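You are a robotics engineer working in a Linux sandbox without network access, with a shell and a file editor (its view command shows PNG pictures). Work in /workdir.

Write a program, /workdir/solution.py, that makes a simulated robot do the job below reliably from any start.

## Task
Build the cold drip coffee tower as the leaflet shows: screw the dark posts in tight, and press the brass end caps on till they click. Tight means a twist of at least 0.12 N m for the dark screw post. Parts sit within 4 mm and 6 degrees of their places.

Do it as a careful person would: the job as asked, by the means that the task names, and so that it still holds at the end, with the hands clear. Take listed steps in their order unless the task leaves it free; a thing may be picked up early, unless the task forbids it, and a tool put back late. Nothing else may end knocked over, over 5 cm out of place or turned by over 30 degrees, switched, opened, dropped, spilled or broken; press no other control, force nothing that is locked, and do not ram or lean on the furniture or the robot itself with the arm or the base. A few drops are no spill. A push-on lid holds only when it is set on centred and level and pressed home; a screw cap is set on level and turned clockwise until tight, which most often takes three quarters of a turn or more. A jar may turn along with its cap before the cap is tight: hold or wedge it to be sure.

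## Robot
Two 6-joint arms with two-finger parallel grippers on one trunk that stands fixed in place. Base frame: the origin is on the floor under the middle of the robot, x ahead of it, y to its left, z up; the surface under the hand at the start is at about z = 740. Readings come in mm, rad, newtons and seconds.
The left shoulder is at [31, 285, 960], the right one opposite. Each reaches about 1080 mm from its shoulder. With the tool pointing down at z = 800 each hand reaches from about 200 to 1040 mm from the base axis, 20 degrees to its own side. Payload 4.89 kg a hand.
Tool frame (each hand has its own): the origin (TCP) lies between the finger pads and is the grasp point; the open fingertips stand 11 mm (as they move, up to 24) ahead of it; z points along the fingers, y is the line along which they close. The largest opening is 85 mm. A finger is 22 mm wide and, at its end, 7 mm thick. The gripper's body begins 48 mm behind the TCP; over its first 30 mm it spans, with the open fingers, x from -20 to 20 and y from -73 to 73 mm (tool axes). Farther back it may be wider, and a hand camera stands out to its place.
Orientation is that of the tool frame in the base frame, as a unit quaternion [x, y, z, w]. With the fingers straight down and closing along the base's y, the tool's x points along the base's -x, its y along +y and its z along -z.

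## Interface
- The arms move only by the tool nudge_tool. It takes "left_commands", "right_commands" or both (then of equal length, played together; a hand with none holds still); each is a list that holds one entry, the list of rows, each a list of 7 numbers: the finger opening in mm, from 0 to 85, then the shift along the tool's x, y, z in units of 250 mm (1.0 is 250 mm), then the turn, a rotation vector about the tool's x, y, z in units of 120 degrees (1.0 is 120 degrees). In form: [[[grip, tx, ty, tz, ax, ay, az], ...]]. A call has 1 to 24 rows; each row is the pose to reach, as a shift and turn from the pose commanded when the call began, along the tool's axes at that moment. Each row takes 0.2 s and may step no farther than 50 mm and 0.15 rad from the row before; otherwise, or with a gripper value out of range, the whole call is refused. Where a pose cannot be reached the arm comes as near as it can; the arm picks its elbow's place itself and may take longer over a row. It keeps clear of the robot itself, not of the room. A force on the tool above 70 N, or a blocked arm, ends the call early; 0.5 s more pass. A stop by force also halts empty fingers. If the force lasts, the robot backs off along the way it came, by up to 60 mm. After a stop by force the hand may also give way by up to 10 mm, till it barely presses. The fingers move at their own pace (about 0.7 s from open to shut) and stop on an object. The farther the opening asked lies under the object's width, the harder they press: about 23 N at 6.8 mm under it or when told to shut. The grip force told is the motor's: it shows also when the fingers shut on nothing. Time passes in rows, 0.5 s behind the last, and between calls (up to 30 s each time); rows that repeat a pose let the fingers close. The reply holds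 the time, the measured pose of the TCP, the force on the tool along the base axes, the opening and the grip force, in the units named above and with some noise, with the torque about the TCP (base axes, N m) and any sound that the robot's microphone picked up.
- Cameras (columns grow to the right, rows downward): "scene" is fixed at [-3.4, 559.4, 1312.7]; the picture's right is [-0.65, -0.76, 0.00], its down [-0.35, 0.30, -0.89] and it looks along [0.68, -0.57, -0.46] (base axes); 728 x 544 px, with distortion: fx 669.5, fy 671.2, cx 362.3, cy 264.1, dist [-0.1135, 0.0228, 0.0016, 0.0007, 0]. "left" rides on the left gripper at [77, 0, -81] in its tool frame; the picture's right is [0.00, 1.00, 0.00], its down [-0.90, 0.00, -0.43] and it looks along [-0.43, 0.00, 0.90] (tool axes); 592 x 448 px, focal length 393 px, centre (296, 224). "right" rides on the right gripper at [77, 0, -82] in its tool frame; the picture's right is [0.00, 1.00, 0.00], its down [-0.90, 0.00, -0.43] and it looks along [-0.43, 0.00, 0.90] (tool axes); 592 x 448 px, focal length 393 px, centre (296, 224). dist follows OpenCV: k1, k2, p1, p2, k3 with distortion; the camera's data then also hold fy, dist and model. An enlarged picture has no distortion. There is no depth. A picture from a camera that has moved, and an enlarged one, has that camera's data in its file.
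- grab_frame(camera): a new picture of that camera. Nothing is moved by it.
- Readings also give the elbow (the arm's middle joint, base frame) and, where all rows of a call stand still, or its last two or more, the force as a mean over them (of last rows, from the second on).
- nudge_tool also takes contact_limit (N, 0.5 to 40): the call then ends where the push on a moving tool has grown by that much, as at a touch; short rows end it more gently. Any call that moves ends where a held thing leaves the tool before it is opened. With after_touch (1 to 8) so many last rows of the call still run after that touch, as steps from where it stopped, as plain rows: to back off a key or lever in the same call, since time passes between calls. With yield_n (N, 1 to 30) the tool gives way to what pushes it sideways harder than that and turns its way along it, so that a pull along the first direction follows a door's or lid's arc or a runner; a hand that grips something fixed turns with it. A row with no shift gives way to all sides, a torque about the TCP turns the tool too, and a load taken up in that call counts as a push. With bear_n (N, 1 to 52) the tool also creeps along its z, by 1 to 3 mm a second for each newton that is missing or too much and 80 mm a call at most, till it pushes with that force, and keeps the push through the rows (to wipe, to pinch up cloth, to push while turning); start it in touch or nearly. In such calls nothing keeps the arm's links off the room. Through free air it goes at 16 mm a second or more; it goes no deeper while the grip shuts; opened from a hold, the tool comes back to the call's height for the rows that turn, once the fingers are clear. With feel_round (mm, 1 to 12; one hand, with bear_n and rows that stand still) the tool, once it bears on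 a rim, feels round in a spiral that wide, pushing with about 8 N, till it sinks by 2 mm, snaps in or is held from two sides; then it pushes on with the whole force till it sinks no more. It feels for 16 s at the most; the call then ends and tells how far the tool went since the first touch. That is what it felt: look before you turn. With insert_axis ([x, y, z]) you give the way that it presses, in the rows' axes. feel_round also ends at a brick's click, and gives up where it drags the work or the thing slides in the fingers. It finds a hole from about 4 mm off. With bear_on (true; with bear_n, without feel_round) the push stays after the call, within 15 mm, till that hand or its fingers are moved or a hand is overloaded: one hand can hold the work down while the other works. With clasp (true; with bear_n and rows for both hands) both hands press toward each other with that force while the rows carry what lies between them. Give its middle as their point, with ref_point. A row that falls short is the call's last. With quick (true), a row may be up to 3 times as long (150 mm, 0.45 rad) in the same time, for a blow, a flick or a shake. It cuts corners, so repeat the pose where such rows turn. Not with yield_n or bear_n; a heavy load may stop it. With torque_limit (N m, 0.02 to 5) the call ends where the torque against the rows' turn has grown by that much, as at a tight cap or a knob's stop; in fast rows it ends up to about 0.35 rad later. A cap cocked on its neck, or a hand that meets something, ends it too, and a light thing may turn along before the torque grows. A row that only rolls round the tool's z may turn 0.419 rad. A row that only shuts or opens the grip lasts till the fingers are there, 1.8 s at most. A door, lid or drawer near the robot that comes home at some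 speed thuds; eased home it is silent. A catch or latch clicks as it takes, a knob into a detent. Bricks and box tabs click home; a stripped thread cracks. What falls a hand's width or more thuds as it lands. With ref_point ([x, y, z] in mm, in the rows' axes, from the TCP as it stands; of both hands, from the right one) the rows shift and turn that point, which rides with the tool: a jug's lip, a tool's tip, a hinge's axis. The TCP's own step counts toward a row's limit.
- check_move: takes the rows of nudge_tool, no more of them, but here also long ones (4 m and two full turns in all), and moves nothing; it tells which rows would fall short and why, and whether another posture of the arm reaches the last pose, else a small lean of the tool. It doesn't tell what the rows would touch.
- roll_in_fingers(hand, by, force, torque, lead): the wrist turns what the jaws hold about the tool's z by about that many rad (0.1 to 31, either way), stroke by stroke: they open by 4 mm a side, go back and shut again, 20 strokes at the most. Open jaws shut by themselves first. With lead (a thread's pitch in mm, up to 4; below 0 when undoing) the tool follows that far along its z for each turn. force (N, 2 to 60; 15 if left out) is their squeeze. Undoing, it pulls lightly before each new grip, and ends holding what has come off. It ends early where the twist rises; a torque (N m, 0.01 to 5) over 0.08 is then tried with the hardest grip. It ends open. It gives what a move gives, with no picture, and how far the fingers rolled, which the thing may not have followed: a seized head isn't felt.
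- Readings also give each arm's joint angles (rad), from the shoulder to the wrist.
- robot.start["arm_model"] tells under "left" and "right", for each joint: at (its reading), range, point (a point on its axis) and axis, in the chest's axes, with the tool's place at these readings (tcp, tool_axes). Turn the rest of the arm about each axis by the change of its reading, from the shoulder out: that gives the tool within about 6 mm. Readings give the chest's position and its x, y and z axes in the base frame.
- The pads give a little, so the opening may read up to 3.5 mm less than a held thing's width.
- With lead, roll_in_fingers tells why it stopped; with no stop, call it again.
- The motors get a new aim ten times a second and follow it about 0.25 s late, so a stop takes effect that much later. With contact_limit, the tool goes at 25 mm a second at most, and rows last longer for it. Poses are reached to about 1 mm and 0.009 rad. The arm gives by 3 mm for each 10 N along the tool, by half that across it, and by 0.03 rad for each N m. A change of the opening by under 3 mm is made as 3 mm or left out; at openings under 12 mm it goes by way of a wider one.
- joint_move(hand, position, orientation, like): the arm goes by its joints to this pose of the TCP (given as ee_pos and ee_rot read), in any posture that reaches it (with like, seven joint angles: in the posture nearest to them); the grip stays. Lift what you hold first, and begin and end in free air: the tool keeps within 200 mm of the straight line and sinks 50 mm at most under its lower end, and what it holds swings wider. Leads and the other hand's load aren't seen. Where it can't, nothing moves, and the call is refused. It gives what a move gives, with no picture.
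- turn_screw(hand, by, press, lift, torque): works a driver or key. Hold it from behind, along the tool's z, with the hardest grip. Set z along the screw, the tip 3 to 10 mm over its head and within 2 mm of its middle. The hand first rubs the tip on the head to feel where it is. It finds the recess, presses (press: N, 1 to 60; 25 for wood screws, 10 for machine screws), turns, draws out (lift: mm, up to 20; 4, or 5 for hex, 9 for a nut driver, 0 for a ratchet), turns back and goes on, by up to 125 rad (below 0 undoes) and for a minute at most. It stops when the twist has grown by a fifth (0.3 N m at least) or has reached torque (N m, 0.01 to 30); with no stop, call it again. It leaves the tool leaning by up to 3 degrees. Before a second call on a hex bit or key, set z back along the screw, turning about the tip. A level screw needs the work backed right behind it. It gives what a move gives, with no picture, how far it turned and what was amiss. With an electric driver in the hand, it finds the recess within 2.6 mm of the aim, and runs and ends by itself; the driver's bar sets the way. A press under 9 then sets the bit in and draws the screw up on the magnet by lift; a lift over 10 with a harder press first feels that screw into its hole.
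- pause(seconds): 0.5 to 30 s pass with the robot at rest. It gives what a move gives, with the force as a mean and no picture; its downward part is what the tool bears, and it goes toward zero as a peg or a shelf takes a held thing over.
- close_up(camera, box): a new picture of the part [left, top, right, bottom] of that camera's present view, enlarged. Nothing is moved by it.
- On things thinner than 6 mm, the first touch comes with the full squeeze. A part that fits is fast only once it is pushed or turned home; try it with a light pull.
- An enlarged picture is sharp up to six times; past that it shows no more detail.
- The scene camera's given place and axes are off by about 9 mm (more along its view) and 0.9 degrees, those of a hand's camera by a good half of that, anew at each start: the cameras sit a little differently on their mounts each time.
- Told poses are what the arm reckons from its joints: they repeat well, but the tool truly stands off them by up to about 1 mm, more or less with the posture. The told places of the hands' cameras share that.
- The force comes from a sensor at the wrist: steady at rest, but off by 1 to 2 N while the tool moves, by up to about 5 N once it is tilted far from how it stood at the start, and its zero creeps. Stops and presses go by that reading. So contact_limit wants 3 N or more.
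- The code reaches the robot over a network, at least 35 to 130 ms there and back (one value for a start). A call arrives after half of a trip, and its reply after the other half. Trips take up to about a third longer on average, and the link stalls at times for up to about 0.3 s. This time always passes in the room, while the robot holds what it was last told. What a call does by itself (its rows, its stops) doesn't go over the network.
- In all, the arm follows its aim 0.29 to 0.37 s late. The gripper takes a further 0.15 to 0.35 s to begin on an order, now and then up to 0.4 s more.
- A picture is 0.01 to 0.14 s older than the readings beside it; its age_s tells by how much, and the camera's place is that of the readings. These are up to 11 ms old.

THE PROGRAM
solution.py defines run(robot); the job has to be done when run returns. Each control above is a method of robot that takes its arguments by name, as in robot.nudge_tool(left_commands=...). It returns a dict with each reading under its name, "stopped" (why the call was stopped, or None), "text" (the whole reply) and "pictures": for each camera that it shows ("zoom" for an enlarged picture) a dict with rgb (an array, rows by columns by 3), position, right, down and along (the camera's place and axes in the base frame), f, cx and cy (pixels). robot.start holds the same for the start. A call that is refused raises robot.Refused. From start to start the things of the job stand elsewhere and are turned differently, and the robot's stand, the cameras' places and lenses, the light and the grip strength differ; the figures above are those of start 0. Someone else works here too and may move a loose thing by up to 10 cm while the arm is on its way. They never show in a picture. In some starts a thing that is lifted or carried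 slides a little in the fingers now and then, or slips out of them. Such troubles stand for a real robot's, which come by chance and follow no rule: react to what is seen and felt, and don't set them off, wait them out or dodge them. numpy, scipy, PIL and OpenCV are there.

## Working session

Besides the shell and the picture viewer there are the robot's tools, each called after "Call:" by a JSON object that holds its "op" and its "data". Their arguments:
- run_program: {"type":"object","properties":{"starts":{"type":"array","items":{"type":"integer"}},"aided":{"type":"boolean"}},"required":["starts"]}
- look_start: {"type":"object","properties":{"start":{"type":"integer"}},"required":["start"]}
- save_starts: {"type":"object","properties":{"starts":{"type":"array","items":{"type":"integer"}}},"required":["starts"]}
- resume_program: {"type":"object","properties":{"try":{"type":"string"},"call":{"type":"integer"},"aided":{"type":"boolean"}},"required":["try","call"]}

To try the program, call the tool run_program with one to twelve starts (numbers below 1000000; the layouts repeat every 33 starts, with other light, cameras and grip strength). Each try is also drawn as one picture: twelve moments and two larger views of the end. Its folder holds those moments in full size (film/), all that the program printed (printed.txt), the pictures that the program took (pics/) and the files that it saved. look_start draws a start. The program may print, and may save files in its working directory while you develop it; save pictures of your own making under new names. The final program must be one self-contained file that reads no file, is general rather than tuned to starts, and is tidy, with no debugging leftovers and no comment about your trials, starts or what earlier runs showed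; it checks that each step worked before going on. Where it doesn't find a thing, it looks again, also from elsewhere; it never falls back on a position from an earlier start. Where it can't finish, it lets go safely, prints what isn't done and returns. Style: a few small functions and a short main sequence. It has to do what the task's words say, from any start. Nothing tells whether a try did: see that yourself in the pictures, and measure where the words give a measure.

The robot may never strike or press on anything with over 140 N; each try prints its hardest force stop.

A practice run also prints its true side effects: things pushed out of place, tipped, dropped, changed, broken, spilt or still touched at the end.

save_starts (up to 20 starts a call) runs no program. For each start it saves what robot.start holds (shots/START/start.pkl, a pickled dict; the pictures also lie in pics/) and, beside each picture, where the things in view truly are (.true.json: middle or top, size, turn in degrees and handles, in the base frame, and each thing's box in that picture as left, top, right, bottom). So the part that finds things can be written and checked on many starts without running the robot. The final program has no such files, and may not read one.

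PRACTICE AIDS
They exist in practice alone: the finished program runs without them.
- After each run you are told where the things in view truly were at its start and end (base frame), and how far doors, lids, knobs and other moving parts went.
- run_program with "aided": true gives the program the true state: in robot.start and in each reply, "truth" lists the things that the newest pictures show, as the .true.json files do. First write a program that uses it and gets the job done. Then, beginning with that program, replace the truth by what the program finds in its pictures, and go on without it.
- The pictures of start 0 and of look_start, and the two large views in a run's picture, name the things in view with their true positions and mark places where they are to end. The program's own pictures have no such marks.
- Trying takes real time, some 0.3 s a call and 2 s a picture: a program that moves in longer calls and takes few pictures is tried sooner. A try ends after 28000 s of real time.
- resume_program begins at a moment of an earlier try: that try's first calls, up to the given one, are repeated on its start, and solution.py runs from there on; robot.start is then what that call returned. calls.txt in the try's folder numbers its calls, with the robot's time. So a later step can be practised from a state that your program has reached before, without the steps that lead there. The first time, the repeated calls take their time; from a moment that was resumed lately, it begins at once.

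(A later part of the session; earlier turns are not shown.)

View /workdir/runs/036_start405/film.png

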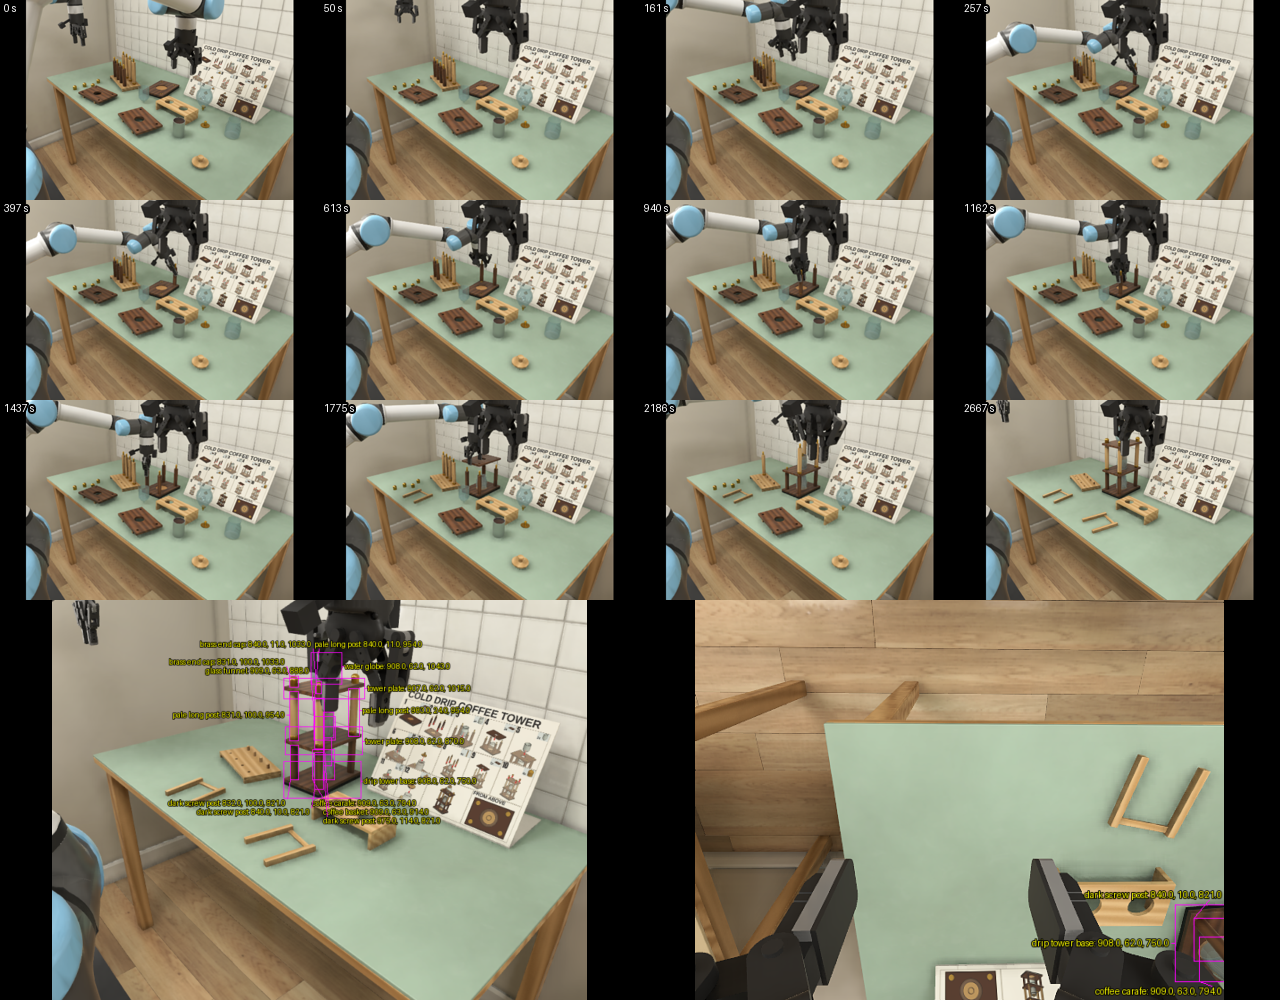

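View /workdir/runs/036_start395/film.png

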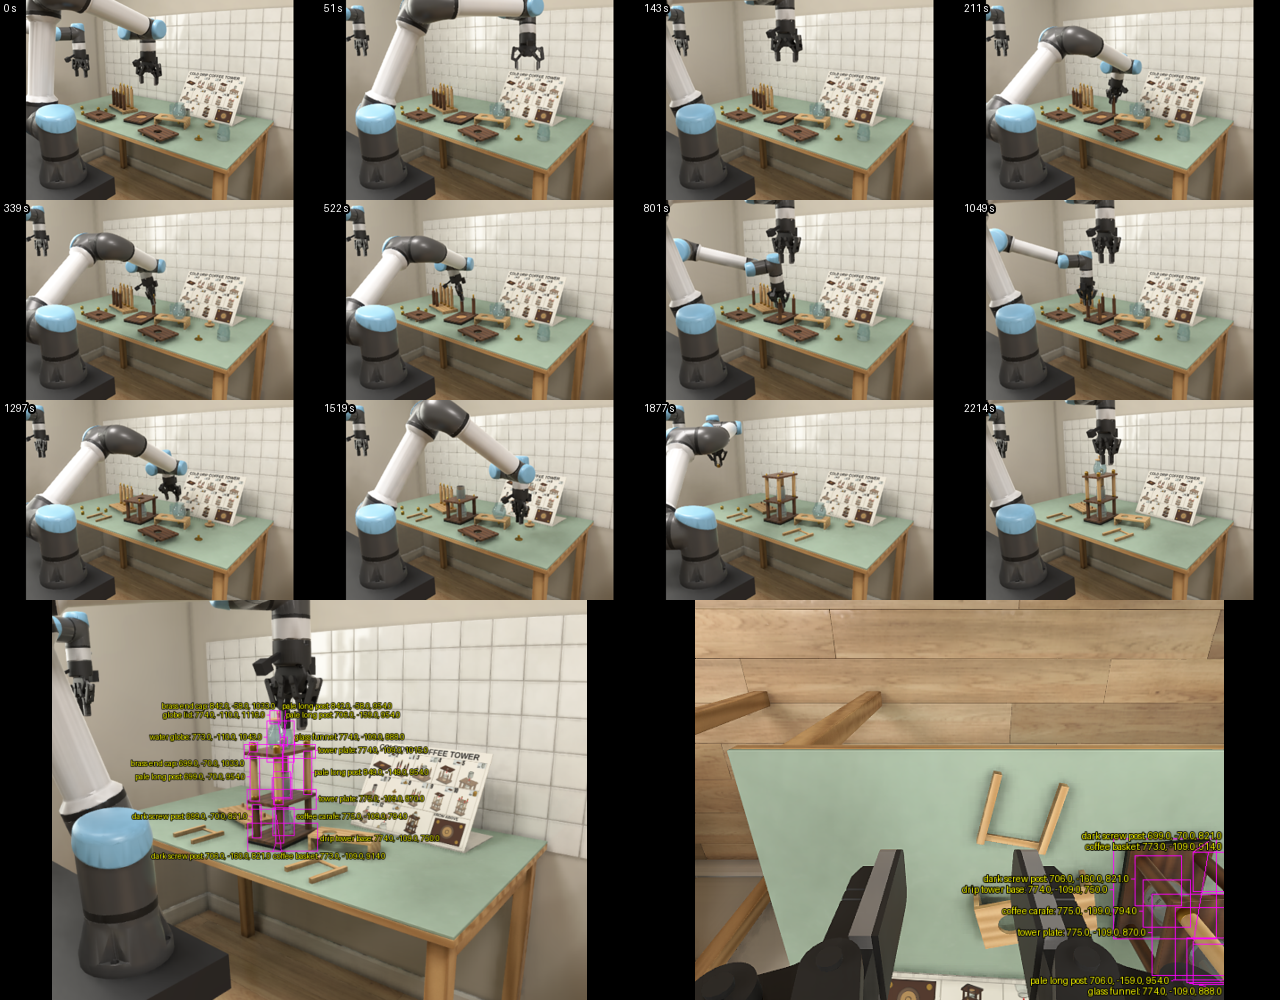

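```bash
cd /workdir && cat > /tmp/m.py <<'E'
import glob,os,sys,cv2,numpy as np
ims=[]
for run,lo,hi in (('runs/036_start395',640,735),('runs/036_start405',770,850)):
    F=sorted(glob.glob(run+'/pics/*.png'),key=lambda f:int(os.path.basename(f).split('_')[0]))
    F=[f for f in F if lo<=int(os.path.basename(f).split('_')[0])<=hi]
    idx=np.linspace(0,len(F)-1,10).astype(int)
    for i in idx:
        f=F[i]
        im=cv2.resize(cv2.imread(f),(355,269)); cv2.putText(im,run[-3:]+' '+os.path.basename(f),(5,18),0,.55,(0,255,255),2); ims.append(im)
cv2.imwrite('pics/v2.png',np.vstack([np.hstack(ims[k:k+5]) for k in range(0,len(ims),5)]))
E
python /tmp/m.py
```

```text
(no output)
```

View /workdir/pics/v2.png

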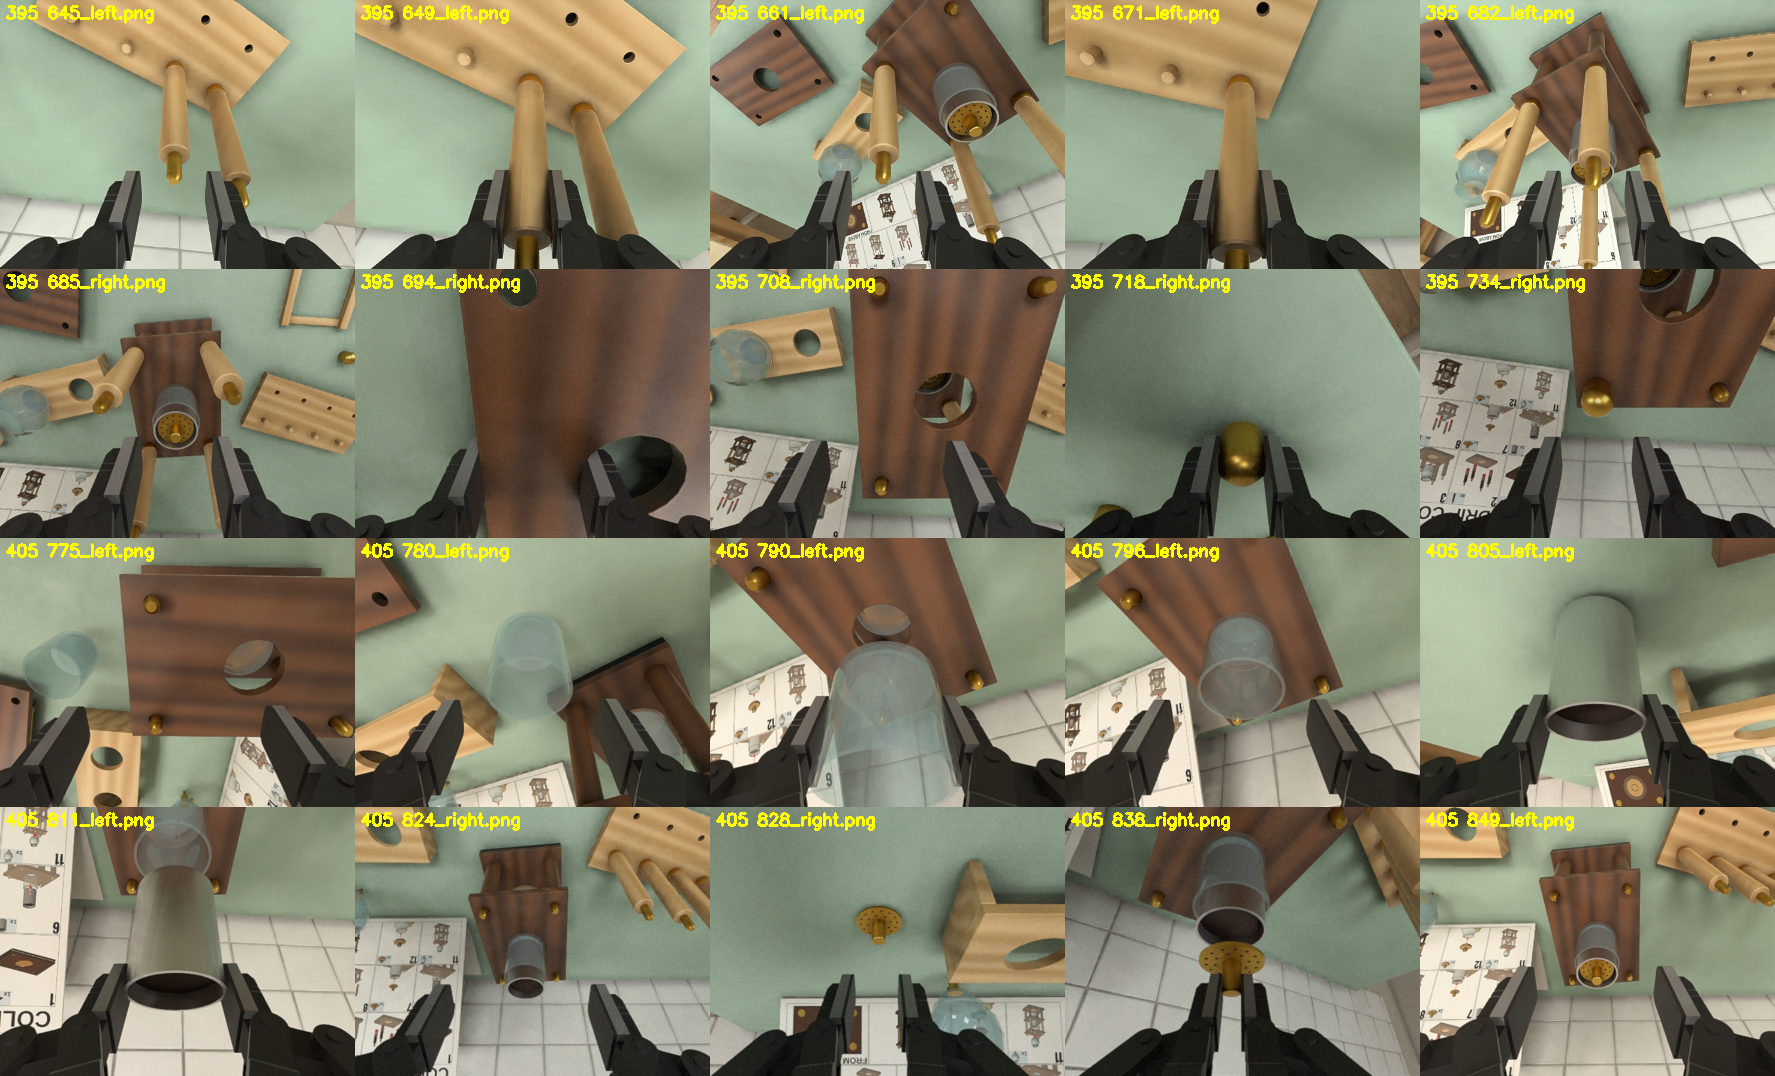

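```bash
cd /workdir && cat > /tmp/m.py <<'E'
import glob,os,sys,cv2,numpy as np
ims=[]
run='runs/036_start405'
F=sorted(glob.glob(run+'/pics/*.png'),key=lambda f:int(os.path.basename(f).split('_')[0]))
F=[f for f in F if 880<=int(os.path.basename(f).split('_')[0])<=985]
idx=np.linspace(0,len(F)-1,15).astype(int)
for i in idx:
    f=F[i]
    im=cv2.resize(cv2.imread(f),(355,269)); cv2.putText(im,run[-3:]+' '+os.path.basename(f),(5,18),0,.55,(0,255,255),2); ims.append(im)
cv2.imwrite('pics/v2.png',np.vstack([np.hstack(ims[k:k+5]) for k in range(0,len(ims),5)]))
E
python /tmp/m.py; echo ---; grep -nE "open\(|imwrite|imread|pickle|truth|\.json|np\.save|np\.load|os\.|sys\.|debug|DEBUG|TODO|start [0-9]|trial|earlier run" solution.py; echo ---; grep -n "^import\|^from" solution.py; grep -n "print(" solution.py; python -m pyflakes solution.py 2>&1 | head; sed -n '/^def run/,$p' solution.py; cmp solution.py runs/036_start405/solution.py && cmp solution.py runs/035_start300/solution.py && echo identical
```

```text
---
---
6:from collections import Counter, namedtuple
7:from copy import copy
8:from functools import cached_property, lru_cache
9:from itertools import product
11:import cv2
12:import numpy as np
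13:from scipy import ndimage
14:from scipy.spatial.transform import Rotation
1962:            print(f'Trouble: {trouble}.')
1973:                print(f'Trouble: {trouble}.')
1983:        print(f'Stopped: {trouble}.')
1987:        print(f'Not built in: {", ".join(missing)}.' if missing else 'The tower is built.')
python3.13: No module named pyflakes
def run(robot):
    room = Room(robot)
    try:
        first_survey(room)
        room.seats = seats_on(*room.of_kind(BASE))
        build(room)
    except Trouble as trouble:
        print(f'Stopped: {trouble}.')
    finally:
        withdraw(room)
        missing = [seat.kind.name for seat in room.empty_seats()] if room.seats else ['all parts']
        print(f'Not built in: {", ".join(missing)}.' if missing else 'The tower is built.')
identical
```

View /workdir/pics/v2.png

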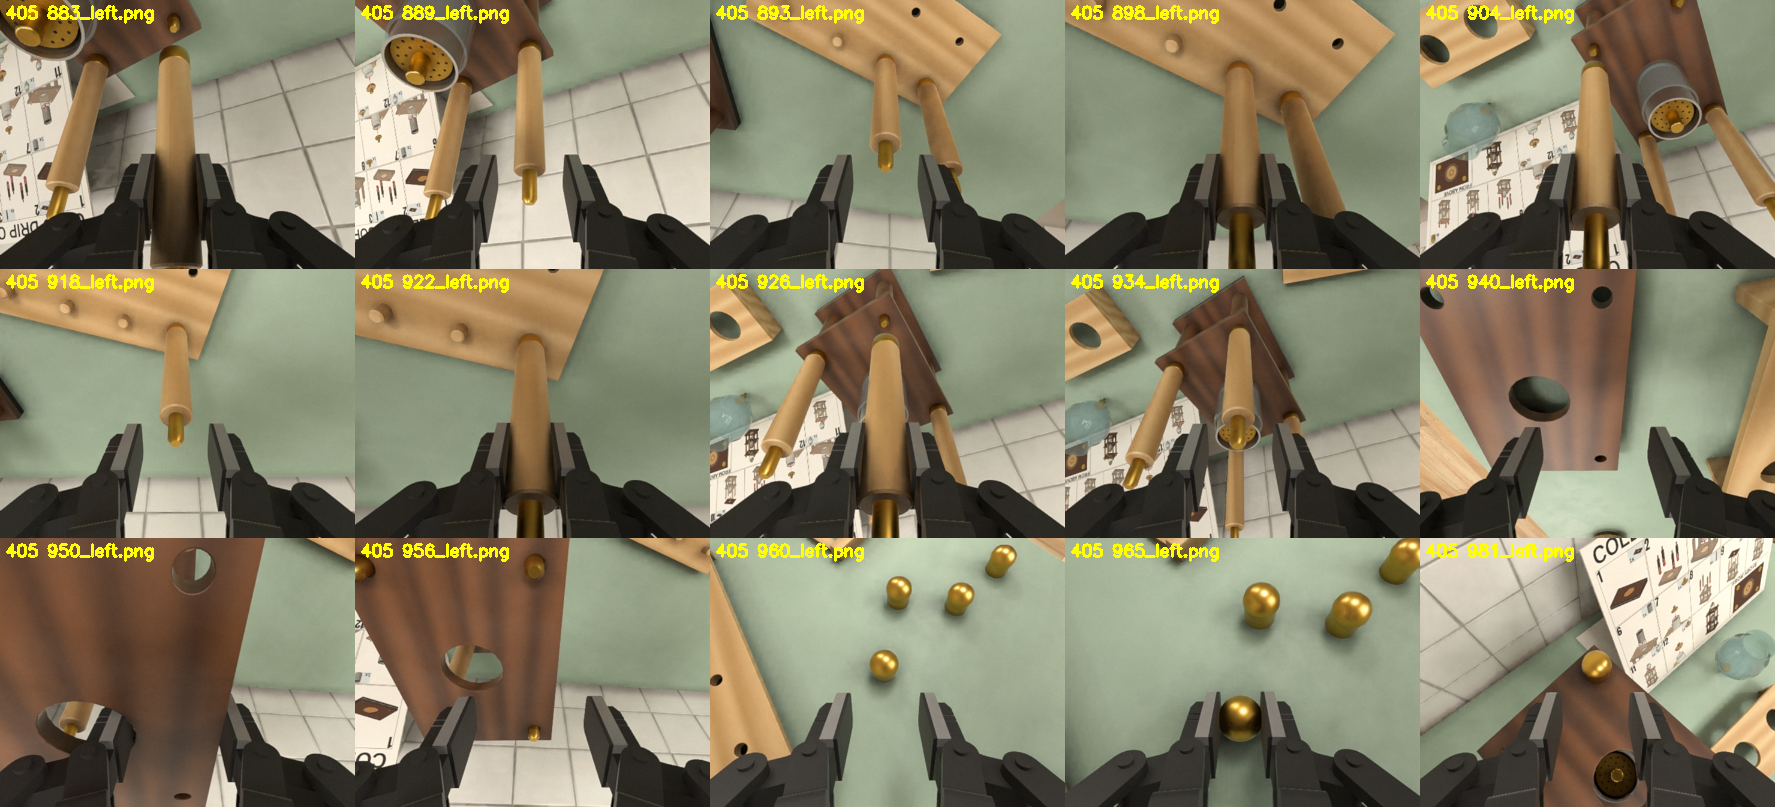

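Call:
{"op": "run_program", "data": {"starts": [420,425,430,435,440,445,450,455,460], "aided": false}}

```text
start 420: the program ran to its end; ended at 2337 s after 986 calls; force stops 0; side effects: none; picture: runs/037_start420/film.png
truly, at the start (base frame, mm): drip tower base middle [899.0, 48.0, 750.0], turned 178.0 degrees; pale long post middle [865.0, 335.0, 838.0], turned -89.0 degrees; pale long post middle [867.0, 279.0, 838.0], turned -89.0 degrees; pale long post middle [868.0, 223.0, 838.0], turned -89.0 degrees; pale long post middle [869.0, 167.0, 838.0], turned -89.0 degrees; tower plate middle [689.0, 221.0, 759.0], turned -95.0 degrees; tower plate middle [631.0, -255.0, 759.0], turned -83.0 degrees; coffee carafe middle [843.0, -490.0, 778.0], turned 2.0 degrees; glass funnel middle [630.0, -5.0, 783.0], turned 14.0 degrees; coffee basket middle [856.0, -121.0, 775.0], turned -101.0 degrees; drip screen middle [691.0, -88.0, 751.0], turned 7.0 degrees; water globe middle [784.0, -309.0, 811.0], turned -113.0 degrees; globe lid middle [725.0, -474.0, 757.0], turned -106.0 degrees; dark screw post middle [805.0, 333.0, 821.0], turned -89.0 degrees; brass end cap middle [622.0, 387.0, 752.0], turned -116.0 degrees; dark screw post middle [807.0, 277.0, 821.0], turned -89.0 degrees
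truly, at the end (base frame, mm): drip tower base middle [896.0, 46.0, 750.0], turned 177.0 degrees; pale long post middle [970.0, 87.0, 954.0], turned -78.0 degrees; pale long post middle [965.0, -3.0, 954.0], turned -93.0 degrees; pale long post middle [826.0, 95.0, 954.0], turned -93.0 degrees; pale long post middle [821.0, 5.0, 954.0], turned -78.0 degrees; tower plate middle [896.0, 46.0, 870.0], turned 177.0 degrees; tower plate middle [895.0, 46.0, 1015.0], turned -3.0 degrees; coffee carafe middle [897.0, 46.0, 794.0], turned 28.0 degrees; glass funnel middle [897.0, 46.0, 888.0], turned 27.0 degrees; coffee basket middle [896.0, 46.0, 914.0], turned -74.0 degrees; drip screen middle [895.0, 46.0, 951.0], turned 18.0 degrees; water globe middle [896.0, 45.0, 1043.0], turned -94.0 degrees; globe lid middle [896.0, 45.0, 1116.0], turned -64.0 degrees; dark screw post middle [822.0, 5.0, 821.0], turned -75.0 degrees; brass end cap middle [965.0, -3.0, 1033.0], turned -134.0 degrees; dark screw post middle [827.0, 95.0, 821.0], turned -73.0 degrees
The tower is built.

start 425: the program ran to its end; ended at 2255 s after 838 calls; force stops 0; side effects: none; picture: runs/037_start425/film.png
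truly, at the start (base frame, mm): drip tower base middle [677.0, 19.0, 750.0], turned -169.0 degrees; pale long post middle [890.0, 349.0, 838.0], turned -76.0 degrees; pale long post middle [904.0, 295.0, 838.0], turned -76.0 degrees; pale long post middle [917.0, 241.0, 838.0], turned -76.0 degrees; pale long post middle [930.0, 186.0, 838.0], turned -76.0 degrees; tower plate middle [664.0, 211.0, 759.0], turned -90.0 degrees; tower plate middle [625.0, -210.0, 759.0], turned -88.0 degrees; coffee carafe middle [883.0, -67.0, 778.0], turned -172.0 degrees; glass funnel middle [848.0, 49.0, 783.0], turned -105.0 degrees; coffee basket middle [901.0, -373.0, 775.0], turned -120.0 degrees; drip screen middle [759.0, -387.0, 751.0], turned -117.0 degrees; water globe middle [774.0, -270.0, 811.0], turned -104.0 degrees; globe lid middle [647.0, -384.0, 757.0], turned -98.0 degrees; dark screw post middle [832.0, 335.0, 821.0], turned -76.0 degrees; brass end cap middle [674.0, 365.0, 752.0], turned -116.0 degrees; dark screw post middle [845.0, 281.0, 821.0], turned -76.0 degrees
truly, at the end (base frame, mm): drip tower base middle [670.0, 15.0, 750.0], turned -172.0 degrees; pale long post middle [748.0, -20.0, 954.0], turned -96.0 degrees; pale long post middle [735.0, 69.0, 954.0], turned -97.0 degrees; pale long post middle [605.0, -40.0, 954.0], turned -96.0 degrees; pale long post middle [593.0, 49.0, 954.0], turned -97.0 degrees; tower plate middle [671.0, 15.0, 870.0], turned -172.0 degrees; tower plate middle [670.0, 15.0, 1015.0], turned 8.0 degrees; coffee carafe middle [671.0, 15.0, 794.0], turned -179.0 degrees; glass funnel middle [670.0, 15.0, 888.0], turned -112.0 degrees; coffee basket middle [670.0, 15.0, 914.0], turned -82.0 degrees; drip screen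 middle [670.0, 15.0, 951.0], turned -79.0 degrees; water globe middle [671.0, 15.0, 1043.0], turned -82.0 degrees; globe lid middle [670.0, 14.0, 1116.0], turned -59.0 degrees; dark screw post middle [593.0, 49.0, 821.0], turned -91.0 degrees; brass end cap middle [605.0, -40.0, 1033.0], turned -148.0 degrees; dark screw post middle [605.0, -40.0, 821.0], turned -112.0 degrees
Trouble: the fingers did not close on the part.
The tower is built.

start 430: the program ran to its end; ended at 2154 s after 774 calls; force stops 0; side effects: none; picture: runs/037_start430/film.png
truly, at the start (base frame, mm): drip tower base middle [625.0, -178.0, 750.0], turned 178.0 degrees; pale long post middle [913.0, 61.0, 838.0], turned -113.0 degrees; pale long post middle [891.0, 10.0, 838.0], turned -113.0 degrees; pale long post middle [870.0, -42.0, 838.0], turned -113.0 degrees; pale long post middle [848.0, -94.0, 838.0], turned -113.0 degrees; tower plate middle [619.0, 50.0, 759.0], turned -73.0 degrees; tower plate middle [574.0, -384.0, 759.0], turned -90.0 degrees; coffee carafe middle [816.0, -649.0, 778.0], turned 81.0 degrees; glass funnel middle [799.0, -180.0, 783.0], turned -1.0 degrees; coffee basket middle [631.0, -638.0, 775.0], turned 176.0 degrees; drip screen middle [698.0, -346.0, 751.0], turned 76.0 degrees; water globe middle [803.0, -397.0, 811.0], turned -84.0 degrees; globe lid middle [756.0, -550.0, 757.0], turned 180.0 degrees; dark screw post middle [858.0, 84.0, 821.0], turned -113.0 degrees; brass end cap middle [656.0, 194.0, 752.0], turned -73.0 degrees; dark screw post middle [836.0, 33.0, 821.0], turned -113.0 degrees
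truly, at the end (base frame, mm): drip tower base middle [623.0, -174.0, 750.0], turned 176.0 degrees; pale long post middle [548.0, -213.0, 954.0], turned -134.0 degrees; pale long post middle [555.0, -123.0, 954.0], turned -135.0 degrees; pale long post middle [692.0, -224.0, 954.0], turned -124.0 degrees; pale long post middle [698.0, -134.0, 954.0], turned -110.0 degrees; tower plate middle [624.0, -174.0, 870.0], turned -4.0 degrees; tower plate middle [624.0, -174.0, 1015.0], turned -4.0 degrees; coffee carafe middle [624.0, -174.0, 794.0], turned 137.0 degrees; glass funnel middle [624.0, -174.0, 888.0], turned -1.0 degrees; coffee basket middle [623.0, -175.0, 914.0], turned -147.0 degrees; drip screen middle [622.0, -174.0, 951.0], turned 86.0 degrees; water globe middle [623.0, -173.0, 1043.0], turned -64.0 degrees; globe lid middle [624.0, -174.0, 1116.0], turned -154.0 degrees; dark screw post middle [548.0, -214.0, 821.0], turned -124.0 degrees; brass end cap middle [548.0, -213.0, 1033.0], turned -107.0 degrees; dark screw post middle [555.0, -124.0, 821.0], turned -93.0 degrees
Trouble: the fingers did not close on the part.
The tower is built.

start 435: the program ran to its end; ended at 2001 s after 712 calls; force stops 0; side effects: none; picture: runs/037_start435/film.png
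truly, at the start (base frame, mm): drip tower base middle [733.0, 43.0, 750.0], turned 26.0 degrees; pale long post middle [846.0, 363.0, 838.0], turned -102.0 degrees; pale long post middle [834.0, 309.0, 838.0], turned -102.0 degrees; pale long post middle [823.0, 254.0, 838.0], turned -102.0 degrees; pale long post middle [811.0, 199.0, 838.0], turned -102.0 degrees; tower plate middle [624.0, 274.0, 759.0], turned -99.0 degrees; tower plate middle [631.0, -199.0, 759.0], turned -92.0 degrees; coffee carafe middle [955.0, -102.0, 778.0], turned -92.0 degrees; glass funnel middle [849.0, -404.0, 783.0], turned 166.0 degrees; coffee basket middle [595.0, -445.0, 775.0], turned -160.0 degrees; drip screen middle [867.0, -322.0, 751.0], turned -151.0 degrees; water globe middle [809.0, -219.0, 811.0], turned -85.0 degrees; globe lid middle [658.0, -348.0, 757.0], turned -35.0 degrees; dark screw post middle [787.0, 376.0, 821.0], turned -102.0 degrees; brass end cap middle [623.0, 430.0, 752.0], turned -73.0 degrees; dark screw post middle [775.0, 321.0, 821.0], turned -102.0 degrees
truly, at the end (base frame, mm): drip tower base middle [733.0, 42.0, 750.0], turned 25.0 degrees; pale long post middle [779.0, 114.0, 954.0], turned -124.0 degrees; pale long post middle [648.0, 52.0, 954.0], turned -124.0 degrees; pale long post middle [687.0, -29.0, 954.0], turned -125.0 degrees; pale long post middle [817.0, 32.0, 954.0], turned -110.0 degrees; tower plate middle [733.0, 42.0, 870.0], turned -155.0 degrees; tower plate middle [733.0, 41.0, 1015.0], turned -155.0 degrees; coffee carafe middle [733.0, 42.0, 794.0], turned -82.0 degrees; glass funnel middle [733.0, 42.0, 888.0], turned -155.0 degrees; coffee basket middle [733.0, 42.0, 914.0], turned -120.0 degrees; drip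 screen middle [733.0, 42.0, 951.0], turned -126.0 degrees; water globe middle [732.0, 41.0, 1043.0], turned -64.0 degrees; globe lid middle [732.0, 41.0, 1116.0], turned -10.0 degrees; dark screw post middle [649.0, 52.0, 821.0], turned -102.0 degrees; brass end cap middle [817.0, 32.0, 1033.0], turned -107.0 degrees; dark screw post middle [687.0, -29.0, 821.0], turned -122.0 degrees
The tower is built.

start 440: the program ran to its end; ended at 2191 s after 816 calls; force stops 0; side effects: none; picture: runs/037_start440/film.png
truly, at the start (base frame, mm): drip tower base middle [884.0, 10.0, 750.0], turned -177.0 degrees; pale long post middle [952.0, 411.0, 838.0], turned -99.0 degrees; pale long post middle [943.0, 356.0, 838.0], turned -99.0 degrees; pale long post middle [935.0, 301.0, 838.0], turned -99.0 degrees; pale long post middle [926.0, 245.0, 838.0], turned -99.0 degrees; tower plate middle [696.0, 243.0, 759.0], turned -96.0 degrees; tower plate middle [689.0, -188.0, 759.0], turned -100.0 degrees; coffee carafe middle [837.0, -348.0, 778.0], turned -96.0 degrees; glass funnel middle [839.0, 113.0, 783.0], turned 139.0 degrees; coffee basket middle [955.0, -424.0, 775.0], turned -67.0 degrees; drip screen middle [976.0, -118.0, 751.0], turned 14.0 degrees; water globe middle [867.0, -237.0, 811.0], turned -84.0 degrees; globe lid middle [730.0, -366.0, 757.0], turned -48.0 degrees; dark screw post middle [893.0, 421.0, 821.0], turned -99.0 degrees; brass end cap middle [695.0, 451.0, 752.0], turned -58.0 degrees; dark screw post middle [884.0, 365.0, 821.0], turned -99.0 degrees
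truly, at the end (base frame, mm): drip tower base middle [887.0, 11.0, 750.0], turned -177.0 degrees; pale long post middle [812.0, 52.0, 954.0], turned -118.0 degrees; pale long post middle [817.0, -37.0, 954.0], turned -148.0 degrees; pale long post middle [957.0, 59.0, 954.0], turned -149.0 degrees; pale long post middle [960.0, -31.0, 954.0], turned -147.0 degrees; tower plate middle [887.0, 11.0, 870.0], turned -177.0 degrees; tower plate middle [887.0, 11.0, 1015.0], turned 3.0 degrees; coffee carafe middle [887.0, 10.0, 794.0], turned -124.0 degrees; glass funnel middle [888.0, 11.0, 888.0], turned -173.0 degrees; coffee basket middle [887.0, 11.0, 914.0], turned -34.0 degrees; drip screen middle [887.0, 10.0, 951.0], turned 46.0 degrees; water globe middle [886.0, 9.0, 1043.0], turned -72.0 degrees; globe lid middle [887.0, 10.0, 1116.0], turned -15.0 degrees; dark screw post middle [813.0, 52.0, 821.0], turned -112.0 degrees; brass end cap middle [817.0, -37.0, 1033.0], turned -101.0 degrees; dark screw post middle [817.0, -38.0, 821.0], turned -96.0 degrees
The tower is built.

start 445: the program ran to its end; ended at 2297 s after 836 calls; force stops 0; side effects: none; picture: runs/037_start445/film.png
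truly, at the start (base frame, mm): drip tower base middle [725.0, -82.0, 750.0], turned -179.0 degrees; pale long post middle [819.0, 266.0, 838.0], turned -72.0 degrees; pale long post middle [836.0, 213.0, 838.0], turned -72.0 degrees; pale long post middle [854.0, 160.0, 838.0], turned -72.0 degrees; pale long post middle [871.0, 107.0, 838.0], turned -72.0 degrees; tower plate middle [561.0, 100.0, 759.0], turned -89.0 degrees; tower plate middle [594.0, -277.0, 759.0], turned -91.0 degrees; coffee carafe middle [665.0, -573.0, 778.0], turned 126.0 degrees; glass funnel middle [900.0, -430.0, 783.0], turned 159.0 degrees; coffee basket middle [841.0, -217.0, 775.0], turned 99.0 degrees; drip screen middle [574.0, -488.0, 751.0], turned 55.0 degrees; water globe middle [749.0, -403.0, 811.0], turned -81.0 degrees; globe lid middle [821.0, -559.0, 757.0], turned 118.0 degrees; dark screw post middle [762.0, 248.0, 821.0], turned -72.0 degrees; brass end cap middle [548.0, 242.0, 752.0], turned 40.0 degrees; dark screw post middle [779.0, 194.0, 821.0], turned -72.0 degrees
truly, at the end (base frame, mm): drip tower base middle [724.0, -82.0, 750.0], turned -179.0 degrees; pale long post middle [796.0, -126.0, 954.0], turned -98.0 degrees; pale long post middle [795.0, -36.0, 954.0], turned -89.0 degrees; pale long post middle [652.0, -127.0, 954.0], turned -90.0 degrees; pale long post middle [651.0, -38.0, 954.0], turned -89.0 degrees; tower plate middle [725.0, -81.0, 870.0], turned -179.0 degrees; tower plate middle [723.0, -82.0, 1015.0], turned 1.0 degrees; coffee carafe middle [723.0, -82.0, 794.0], turned -65.0 degrees; glass funnel middle [726.0, -81.0, 888.0], turned -165.0 degrees; coffee basket middle [725.0, -81.0, 914.0], turned 115.0 degrees; drip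 screen middle [723.0, -81.0, 951.0], turned 100.0 degrees; water globe middle [723.0, -81.0, 1043.0], turned -59.0 degrees; globe lid middle [724.0, -81.0, 1116.0], turned 149.0 degrees; dark screw post middle [652.0, -128.0, 821.0], turned -57.0 degrees; brass end cap middle [796.0, -126.0, 1033.0], turned 4.0 degrees; dark screw post middle [651.0, -38.0, 821.0], turned -54.0 degrees
Trouble: the part slipped out of the fingers.
The tower is built.

start 450: the program ran to its end; ended at 3656 s after 1506 calls; force stops 0; side effects: dt cap0 on the floor; picture: runs/037_start450/film.png
truly, at the start (base frame, mm): drip tower base middle [893.0, -40.0, 750.0], turned -4.0 degrees; pale long post middle [898.0, 264.0, 838.0], turned -89.0 degrees; pale long post middle [899.0, 208.0, 838.0], turned -89.0 degrees; pale long post middle [900.0, 152.0, 838.0], turned -89.0 degrees; pale long post middle [901.0, 96.0, 838.0], turned -89.0 degrees; tower plate middle [707.0, 166.0, 759.0], turned -76.0 degrees; tower plate middle [708.0, -264.0, 759.0], turned -76.0 degrees; coffee carafe middle [866.0, -478.0, 778.0], turned -120.0 degrees; glass funnel middle [718.0, -67.0, 783.0], turned -3.0 degrees; coffee basket middle [998.0, -218.0, 775.0], turned 81.0 degrees; drip screen middle [1004.0, -373.0, 751.0], turned 168.0 degrees; water globe middle [879.0, -284.0, 811.0], turned -98.0 degrees; globe lid middle [690.0, -489.0, 757.0], turned -68.0 degrees; dark screw post middle [838.0, 262.0, 821.0], turned -89.0 degrees; brass end cap middle [632.0, 377.0, 752.0], turned -84.0 degrees; dark screw post middle [839.0, 207.0, 821.0], turned -89.0 degrees
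truly, at the end (base frame, mm): drip tower base middle [890.0, -39.0, 750.0], turned -3.0 degrees; pale long post middle [964.0, 2.0, 954.0], turned -109.0 degrees; pale long post middle [820.0, 9.0, 954.0], turned -93.0 degrees; pale long post middle [816.0, -80.0, 954.0], turned -108.0 degrees; pale long post middle [959.0, -88.0, 954.0], turned -92.0 degrees; tower plate middle [890.0, -39.0, 1015.0], turned -3.0 degrees; tower plate middle [889.0, -39.0, 870.0], turned -3.0 degrees; coffee carafe middle [890.0, -39.0, 794.0], turned -94.0 degrees; glass funnel middle [889.0, -39.0, 888.0], turned -3.0 degrees; coffee basket middle [890.0, -39.0, 914.0], turned 108.0 degrees; drip screen middle [889.0, -40.0, 951.0], turned 179.0 degrees; water globe middle [879.0, -284.0, 811.0], turned -98.0 degrees; globe lid middle [690.0, -489.0, 757.0], turned -68.0 degrees; dark screw post middle [815.0, -80.0, 821.0], turned -69.0 degrees; brass end cap middle [257.0, 593.0, 11.0], turned -105.0 degrees; dark screw post middle [820.0, 10.0, 821.0], turned -87.0 degrees
Trouble: the part slipped out of the fingers.
Trouble: no cap is to be found.
Trouble: no cap is to be found.
Trouble: no cap is to be found.
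Trouble: no cap is to be found.
Trouble: no cap is to be found.
Trouble: no cap is to be found.
Trouble: no cap is to be found.
Not built in: cap, globe, lid.

start 455: the program ran to its end; ended at 2000 s after 690 calls; force stops 0; side effects: none; picture: runs/037_start455/film.png
truly, at the start (base frame, mm): drip tower base middle [616.0, -143.0, 750.0], turned -178.0 degrees; pale long post middle [840.0, 248.0, 838.0], turned -79.0 degrees; pale long post middle [850.0, 193.0, 838.0], turned -79.0 degrees; pale long post middle [860.0, 138.0, 838.0], turned -79.0 degrees; pale long post middle [871.0, 83.0, 838.0], turned -79.0 degrees; tower plate middle [594.0, 74.0, 759.0], turned -115.0 degrees; tower plate middle [526.0, -323.0, 759.0], turned -92.0 degrees; coffee carafe middle [817.0, -505.0, 778.0], turned 158.0 degrees; glass funnel middle [498.0, -483.0, 783.0], turned 24.0 degrees; coffee basket middle [818.0, -403.0, 775.0], turned -180.0 degrees; drip screen middle [618.0, -455.0, 751.0], turned -95.0 degrees; water globe middle [833.0, -285.0, 803.0], turned -92.0 degrees; globe lid middle [611.0, -582.0, 757.0], turned -49.0 degrees; dark screw post middle [781.0, 237.0, 821.0], turned -79.0 degrees; brass end cap middle [512.0, 265.0, 752.0], turned -104.0 degrees; dark screw post middle [791.0, 182.0, 821.0], turned -79.0 degrees
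truly, at the end (base frame, mm): drip tower base middle [617.0, -133.0, 750.0], turned 179.0 degrees; pale long post middle [688.0, -179.0, 954.0], turned -106.0 degrees; pale long post middle [690.0, -88.0, 954.0], turned -111.0 degrees; pale long post middle [545.0, -177.0, 954.0], turned -106.0 degrees; pale long post middle [546.0, -87.0, 954.0], turned -106.0 degrees; tower plate middle [618.0, -133.0, 870.0], turned 179.0 degrees; tower plate middle [617.0, -133.0, 1015.0], turned 0.0 degrees; coffee carafe middle [617.0, -133.0, 794.0], turned -173.0 degrees; glass funnel middle [617.0, -134.0, 888.0], turned 69.0 degrees; coffee basket middle [618.0, -133.0, 914.0], turned -150.0 degrees; drip screen middle [618.0, -134.0, 951.0], turned -66.0 degrees; water globe middle [618.0, -134.0, 1043.0], turned -81.0 degrees; globe lid middle [617.0, -133.0, 1116.0], turned -5.0 degrees; dark screw post middle [545.0, -177.0, 821.0], turned -76.0 degrees; brass end cap middle [688.0, -179.0, 1033.0], turned -135.0 degrees; dark screw post middle [546.0, -87.0, 821.0], turned -69.0 degrees
The tower is built.

start 460: the program ran to its end; ended at 2184 s after 823 calls; force stops 0; side effects: none; picture: runs/037_start460/film.png
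truly, at the start (base frame, mm): drip tower base middle [877.0, -123.0, 750.0], turned 164.0 degrees; pale long post middle [978.0, 236.0, 838.0], turned -110.0 degrees; pale long post middle [959.0, 183.0, 838.0], turned -110.0 degrees; pale long post middle [940.0, 131.0, 838.0], turned -110.0 degrees; pale long post middle [921.0, 78.0, 838.0], turned -110.0 degrees; tower plate middle [711.0, 113.0, 759.0], turned -81.0 degrees; tower plate middle [670.0, -311.0, 759.0], turned -96.0 degrees; coffee carafe middle [913.0, -518.0, 778.0], turned 64.0 degrees; glass funnel middle [865.0, -133.0, 799.0], turned 3.0 degrees; coffee basket middle [720.0, -469.0, 775.0], turned 143.0 degrees; drip screen middle [948.0, -335.0, 751.0], turned -49.0 degrees; water globe middle [854.0, -397.0, 811.0], turned -87.0 degrees; globe lid middle [662.0, -631.0, 757.0], turned -130.0 degrees; dark screw post middle [922.0, 256.0, 821.0], turned -110.0 degrees; brass end cap middle [656.0, 261.0, 752.0], turned -108.0 degrees; dark screw post middle [903.0, 204.0, 821.0], turned -110.0 degrees
truly, at the end (base frame, mm): drip tower base middle [875.0, -116.0, 750.0], turned 162.0 degrees; pale long post middle [793.0, -135.0, 954.0], turned -139.0 degrees; pale long post middle [822.0, -50.0, 954.0], turned -123.0 degrees; pale long post middle [929.0, -181.0, 954.0], turned -124.0 degrees; pale long post middle [958.0, -96.0, 954.0], turned -108.0 degrees; tower plate middle [875.0, -116.0, 1015.0], turned -19.0 degrees; tower plate middle [876.0, -116.0, 870.0], turned -19.0 degrees; coffee carafe middle [875.0, -115.0, 794.0], turned 59.0 degrees; glass funnel middle [875.0, -115.0, 888.0], turned -30.0 degrees; coffee basket middle [876.0, -116.0, 914.0], turned 168.0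 degrees; drip screen middle [876.0, -115.0, 951.0], turned -8.0 degrees; water globe middle [875.0, -116.0, 1043.0], turned -64.0 degrees; globe lid middle [876.0, -115.0, 1116.0], turned -90.0 degrees; dark screw post middle [793.0, -136.0, 821.0], turned -105.0 degrees; brass end cap middle [958.0, -96.0, 1033.0], turned -127.0 degrees; dark screw post middle [821.0, -50.0, 821.0], turned -109.0 degrees
The tower is built.
```

```bash
cd /workdir && cmp solution.py /tmp/final_035.py && echo same; head -c 1500 runs/037_start450/calls.txt; echo; wc -l runs/037_start450/calls.txt; grep -n -i "left the\|leaves\|slip\|thud\|drop" runs/037_start450/calls.txt | cut -c1-300 | head -20
```

```text
same
1 2.5 s nudge_tool
2 4.8 s nudge_tool
3 4.9 s grab_frame
4 7.2 s nudge_tool
5 7.2 s grab_frame
6 10.8 s nudge_tool
7 10.8 s grab_frame
8 14.2 s nudge_tool
9 14.2 s grab_frame
10 16.6 s nudge_tool
11 16.6 s grab_frame
12 18.9 s nudge_tool
13 19.0 s grab_frame
14 21.7 s nudge_tool
15 21.7 s grab_frame
16 24.4 s nudge_tool
17 24.5 s grab_frame
18 27.0 s nudge_tool
19 27.0 s grab_frame
20 31.0 s nudge_tool
21 33.3 s nudge_tool
22 33.3 s grab_frame
23 36.0 s nudge_tool
24 36.0 s grab_frame
25 39.3 s nudge_tool
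26 39.4 s grab_frame
27 42.7 s nudge_tool
28 42.8 s grab_frame
29 45.3 s nudge_tool
30 45.4 s grab_frame
31 47.9 s nudge_tool
32 47.9 s grab_frame
33 51.4 s nudge_tool
34 51.4 s grab_frame
35 53.8 s nudge_tool
36 53.8 s grab_frame
37 56.1 s nudge_tool
38 56.2 s grab_frame
39 83.5 s nudge_tool
40 86.8 s nudge_tool
41 86.9 s grab_frame
42 90.2 s nudge_tool
43 90.3 s grab_frame
44 93.8 s nudge_tool
45 93.9 s grab_frame
46 97.2 s nudge_tool
47 97.3 s grab_frame
48 102.8 s nudge_tool
49 107.4 s nudge_tool
50 107.4 s grab_frame
51 110.8 s nudge_tool
52 110.8 s grab_frame
53 114.4 s nudge_tool
54 114.5 s grab_frame
55 117.8 s nudge_tool
56 117.9 s grab_frame
57 152.3 s nudge_tool
58 156.4 s nudge_tool
59 156.5 s grab_frame
60 158.3 s nudge_tool
61 160.2 s nudge_tool
62 163.3 s nudge_tool
63 163.4 s grab_frame
64 165.8 s nudge_tool
65 169.3 s nudge_tool
66 170.8 s nudge_tool
67 170.8 s grab_frame
68 173.9 s nudge_tool
69 177.4 s nudge_tool
70 177.5 s grab_frame
71 180.1 s nudge_tool
1506 runs/037_start450/calls.txt
```

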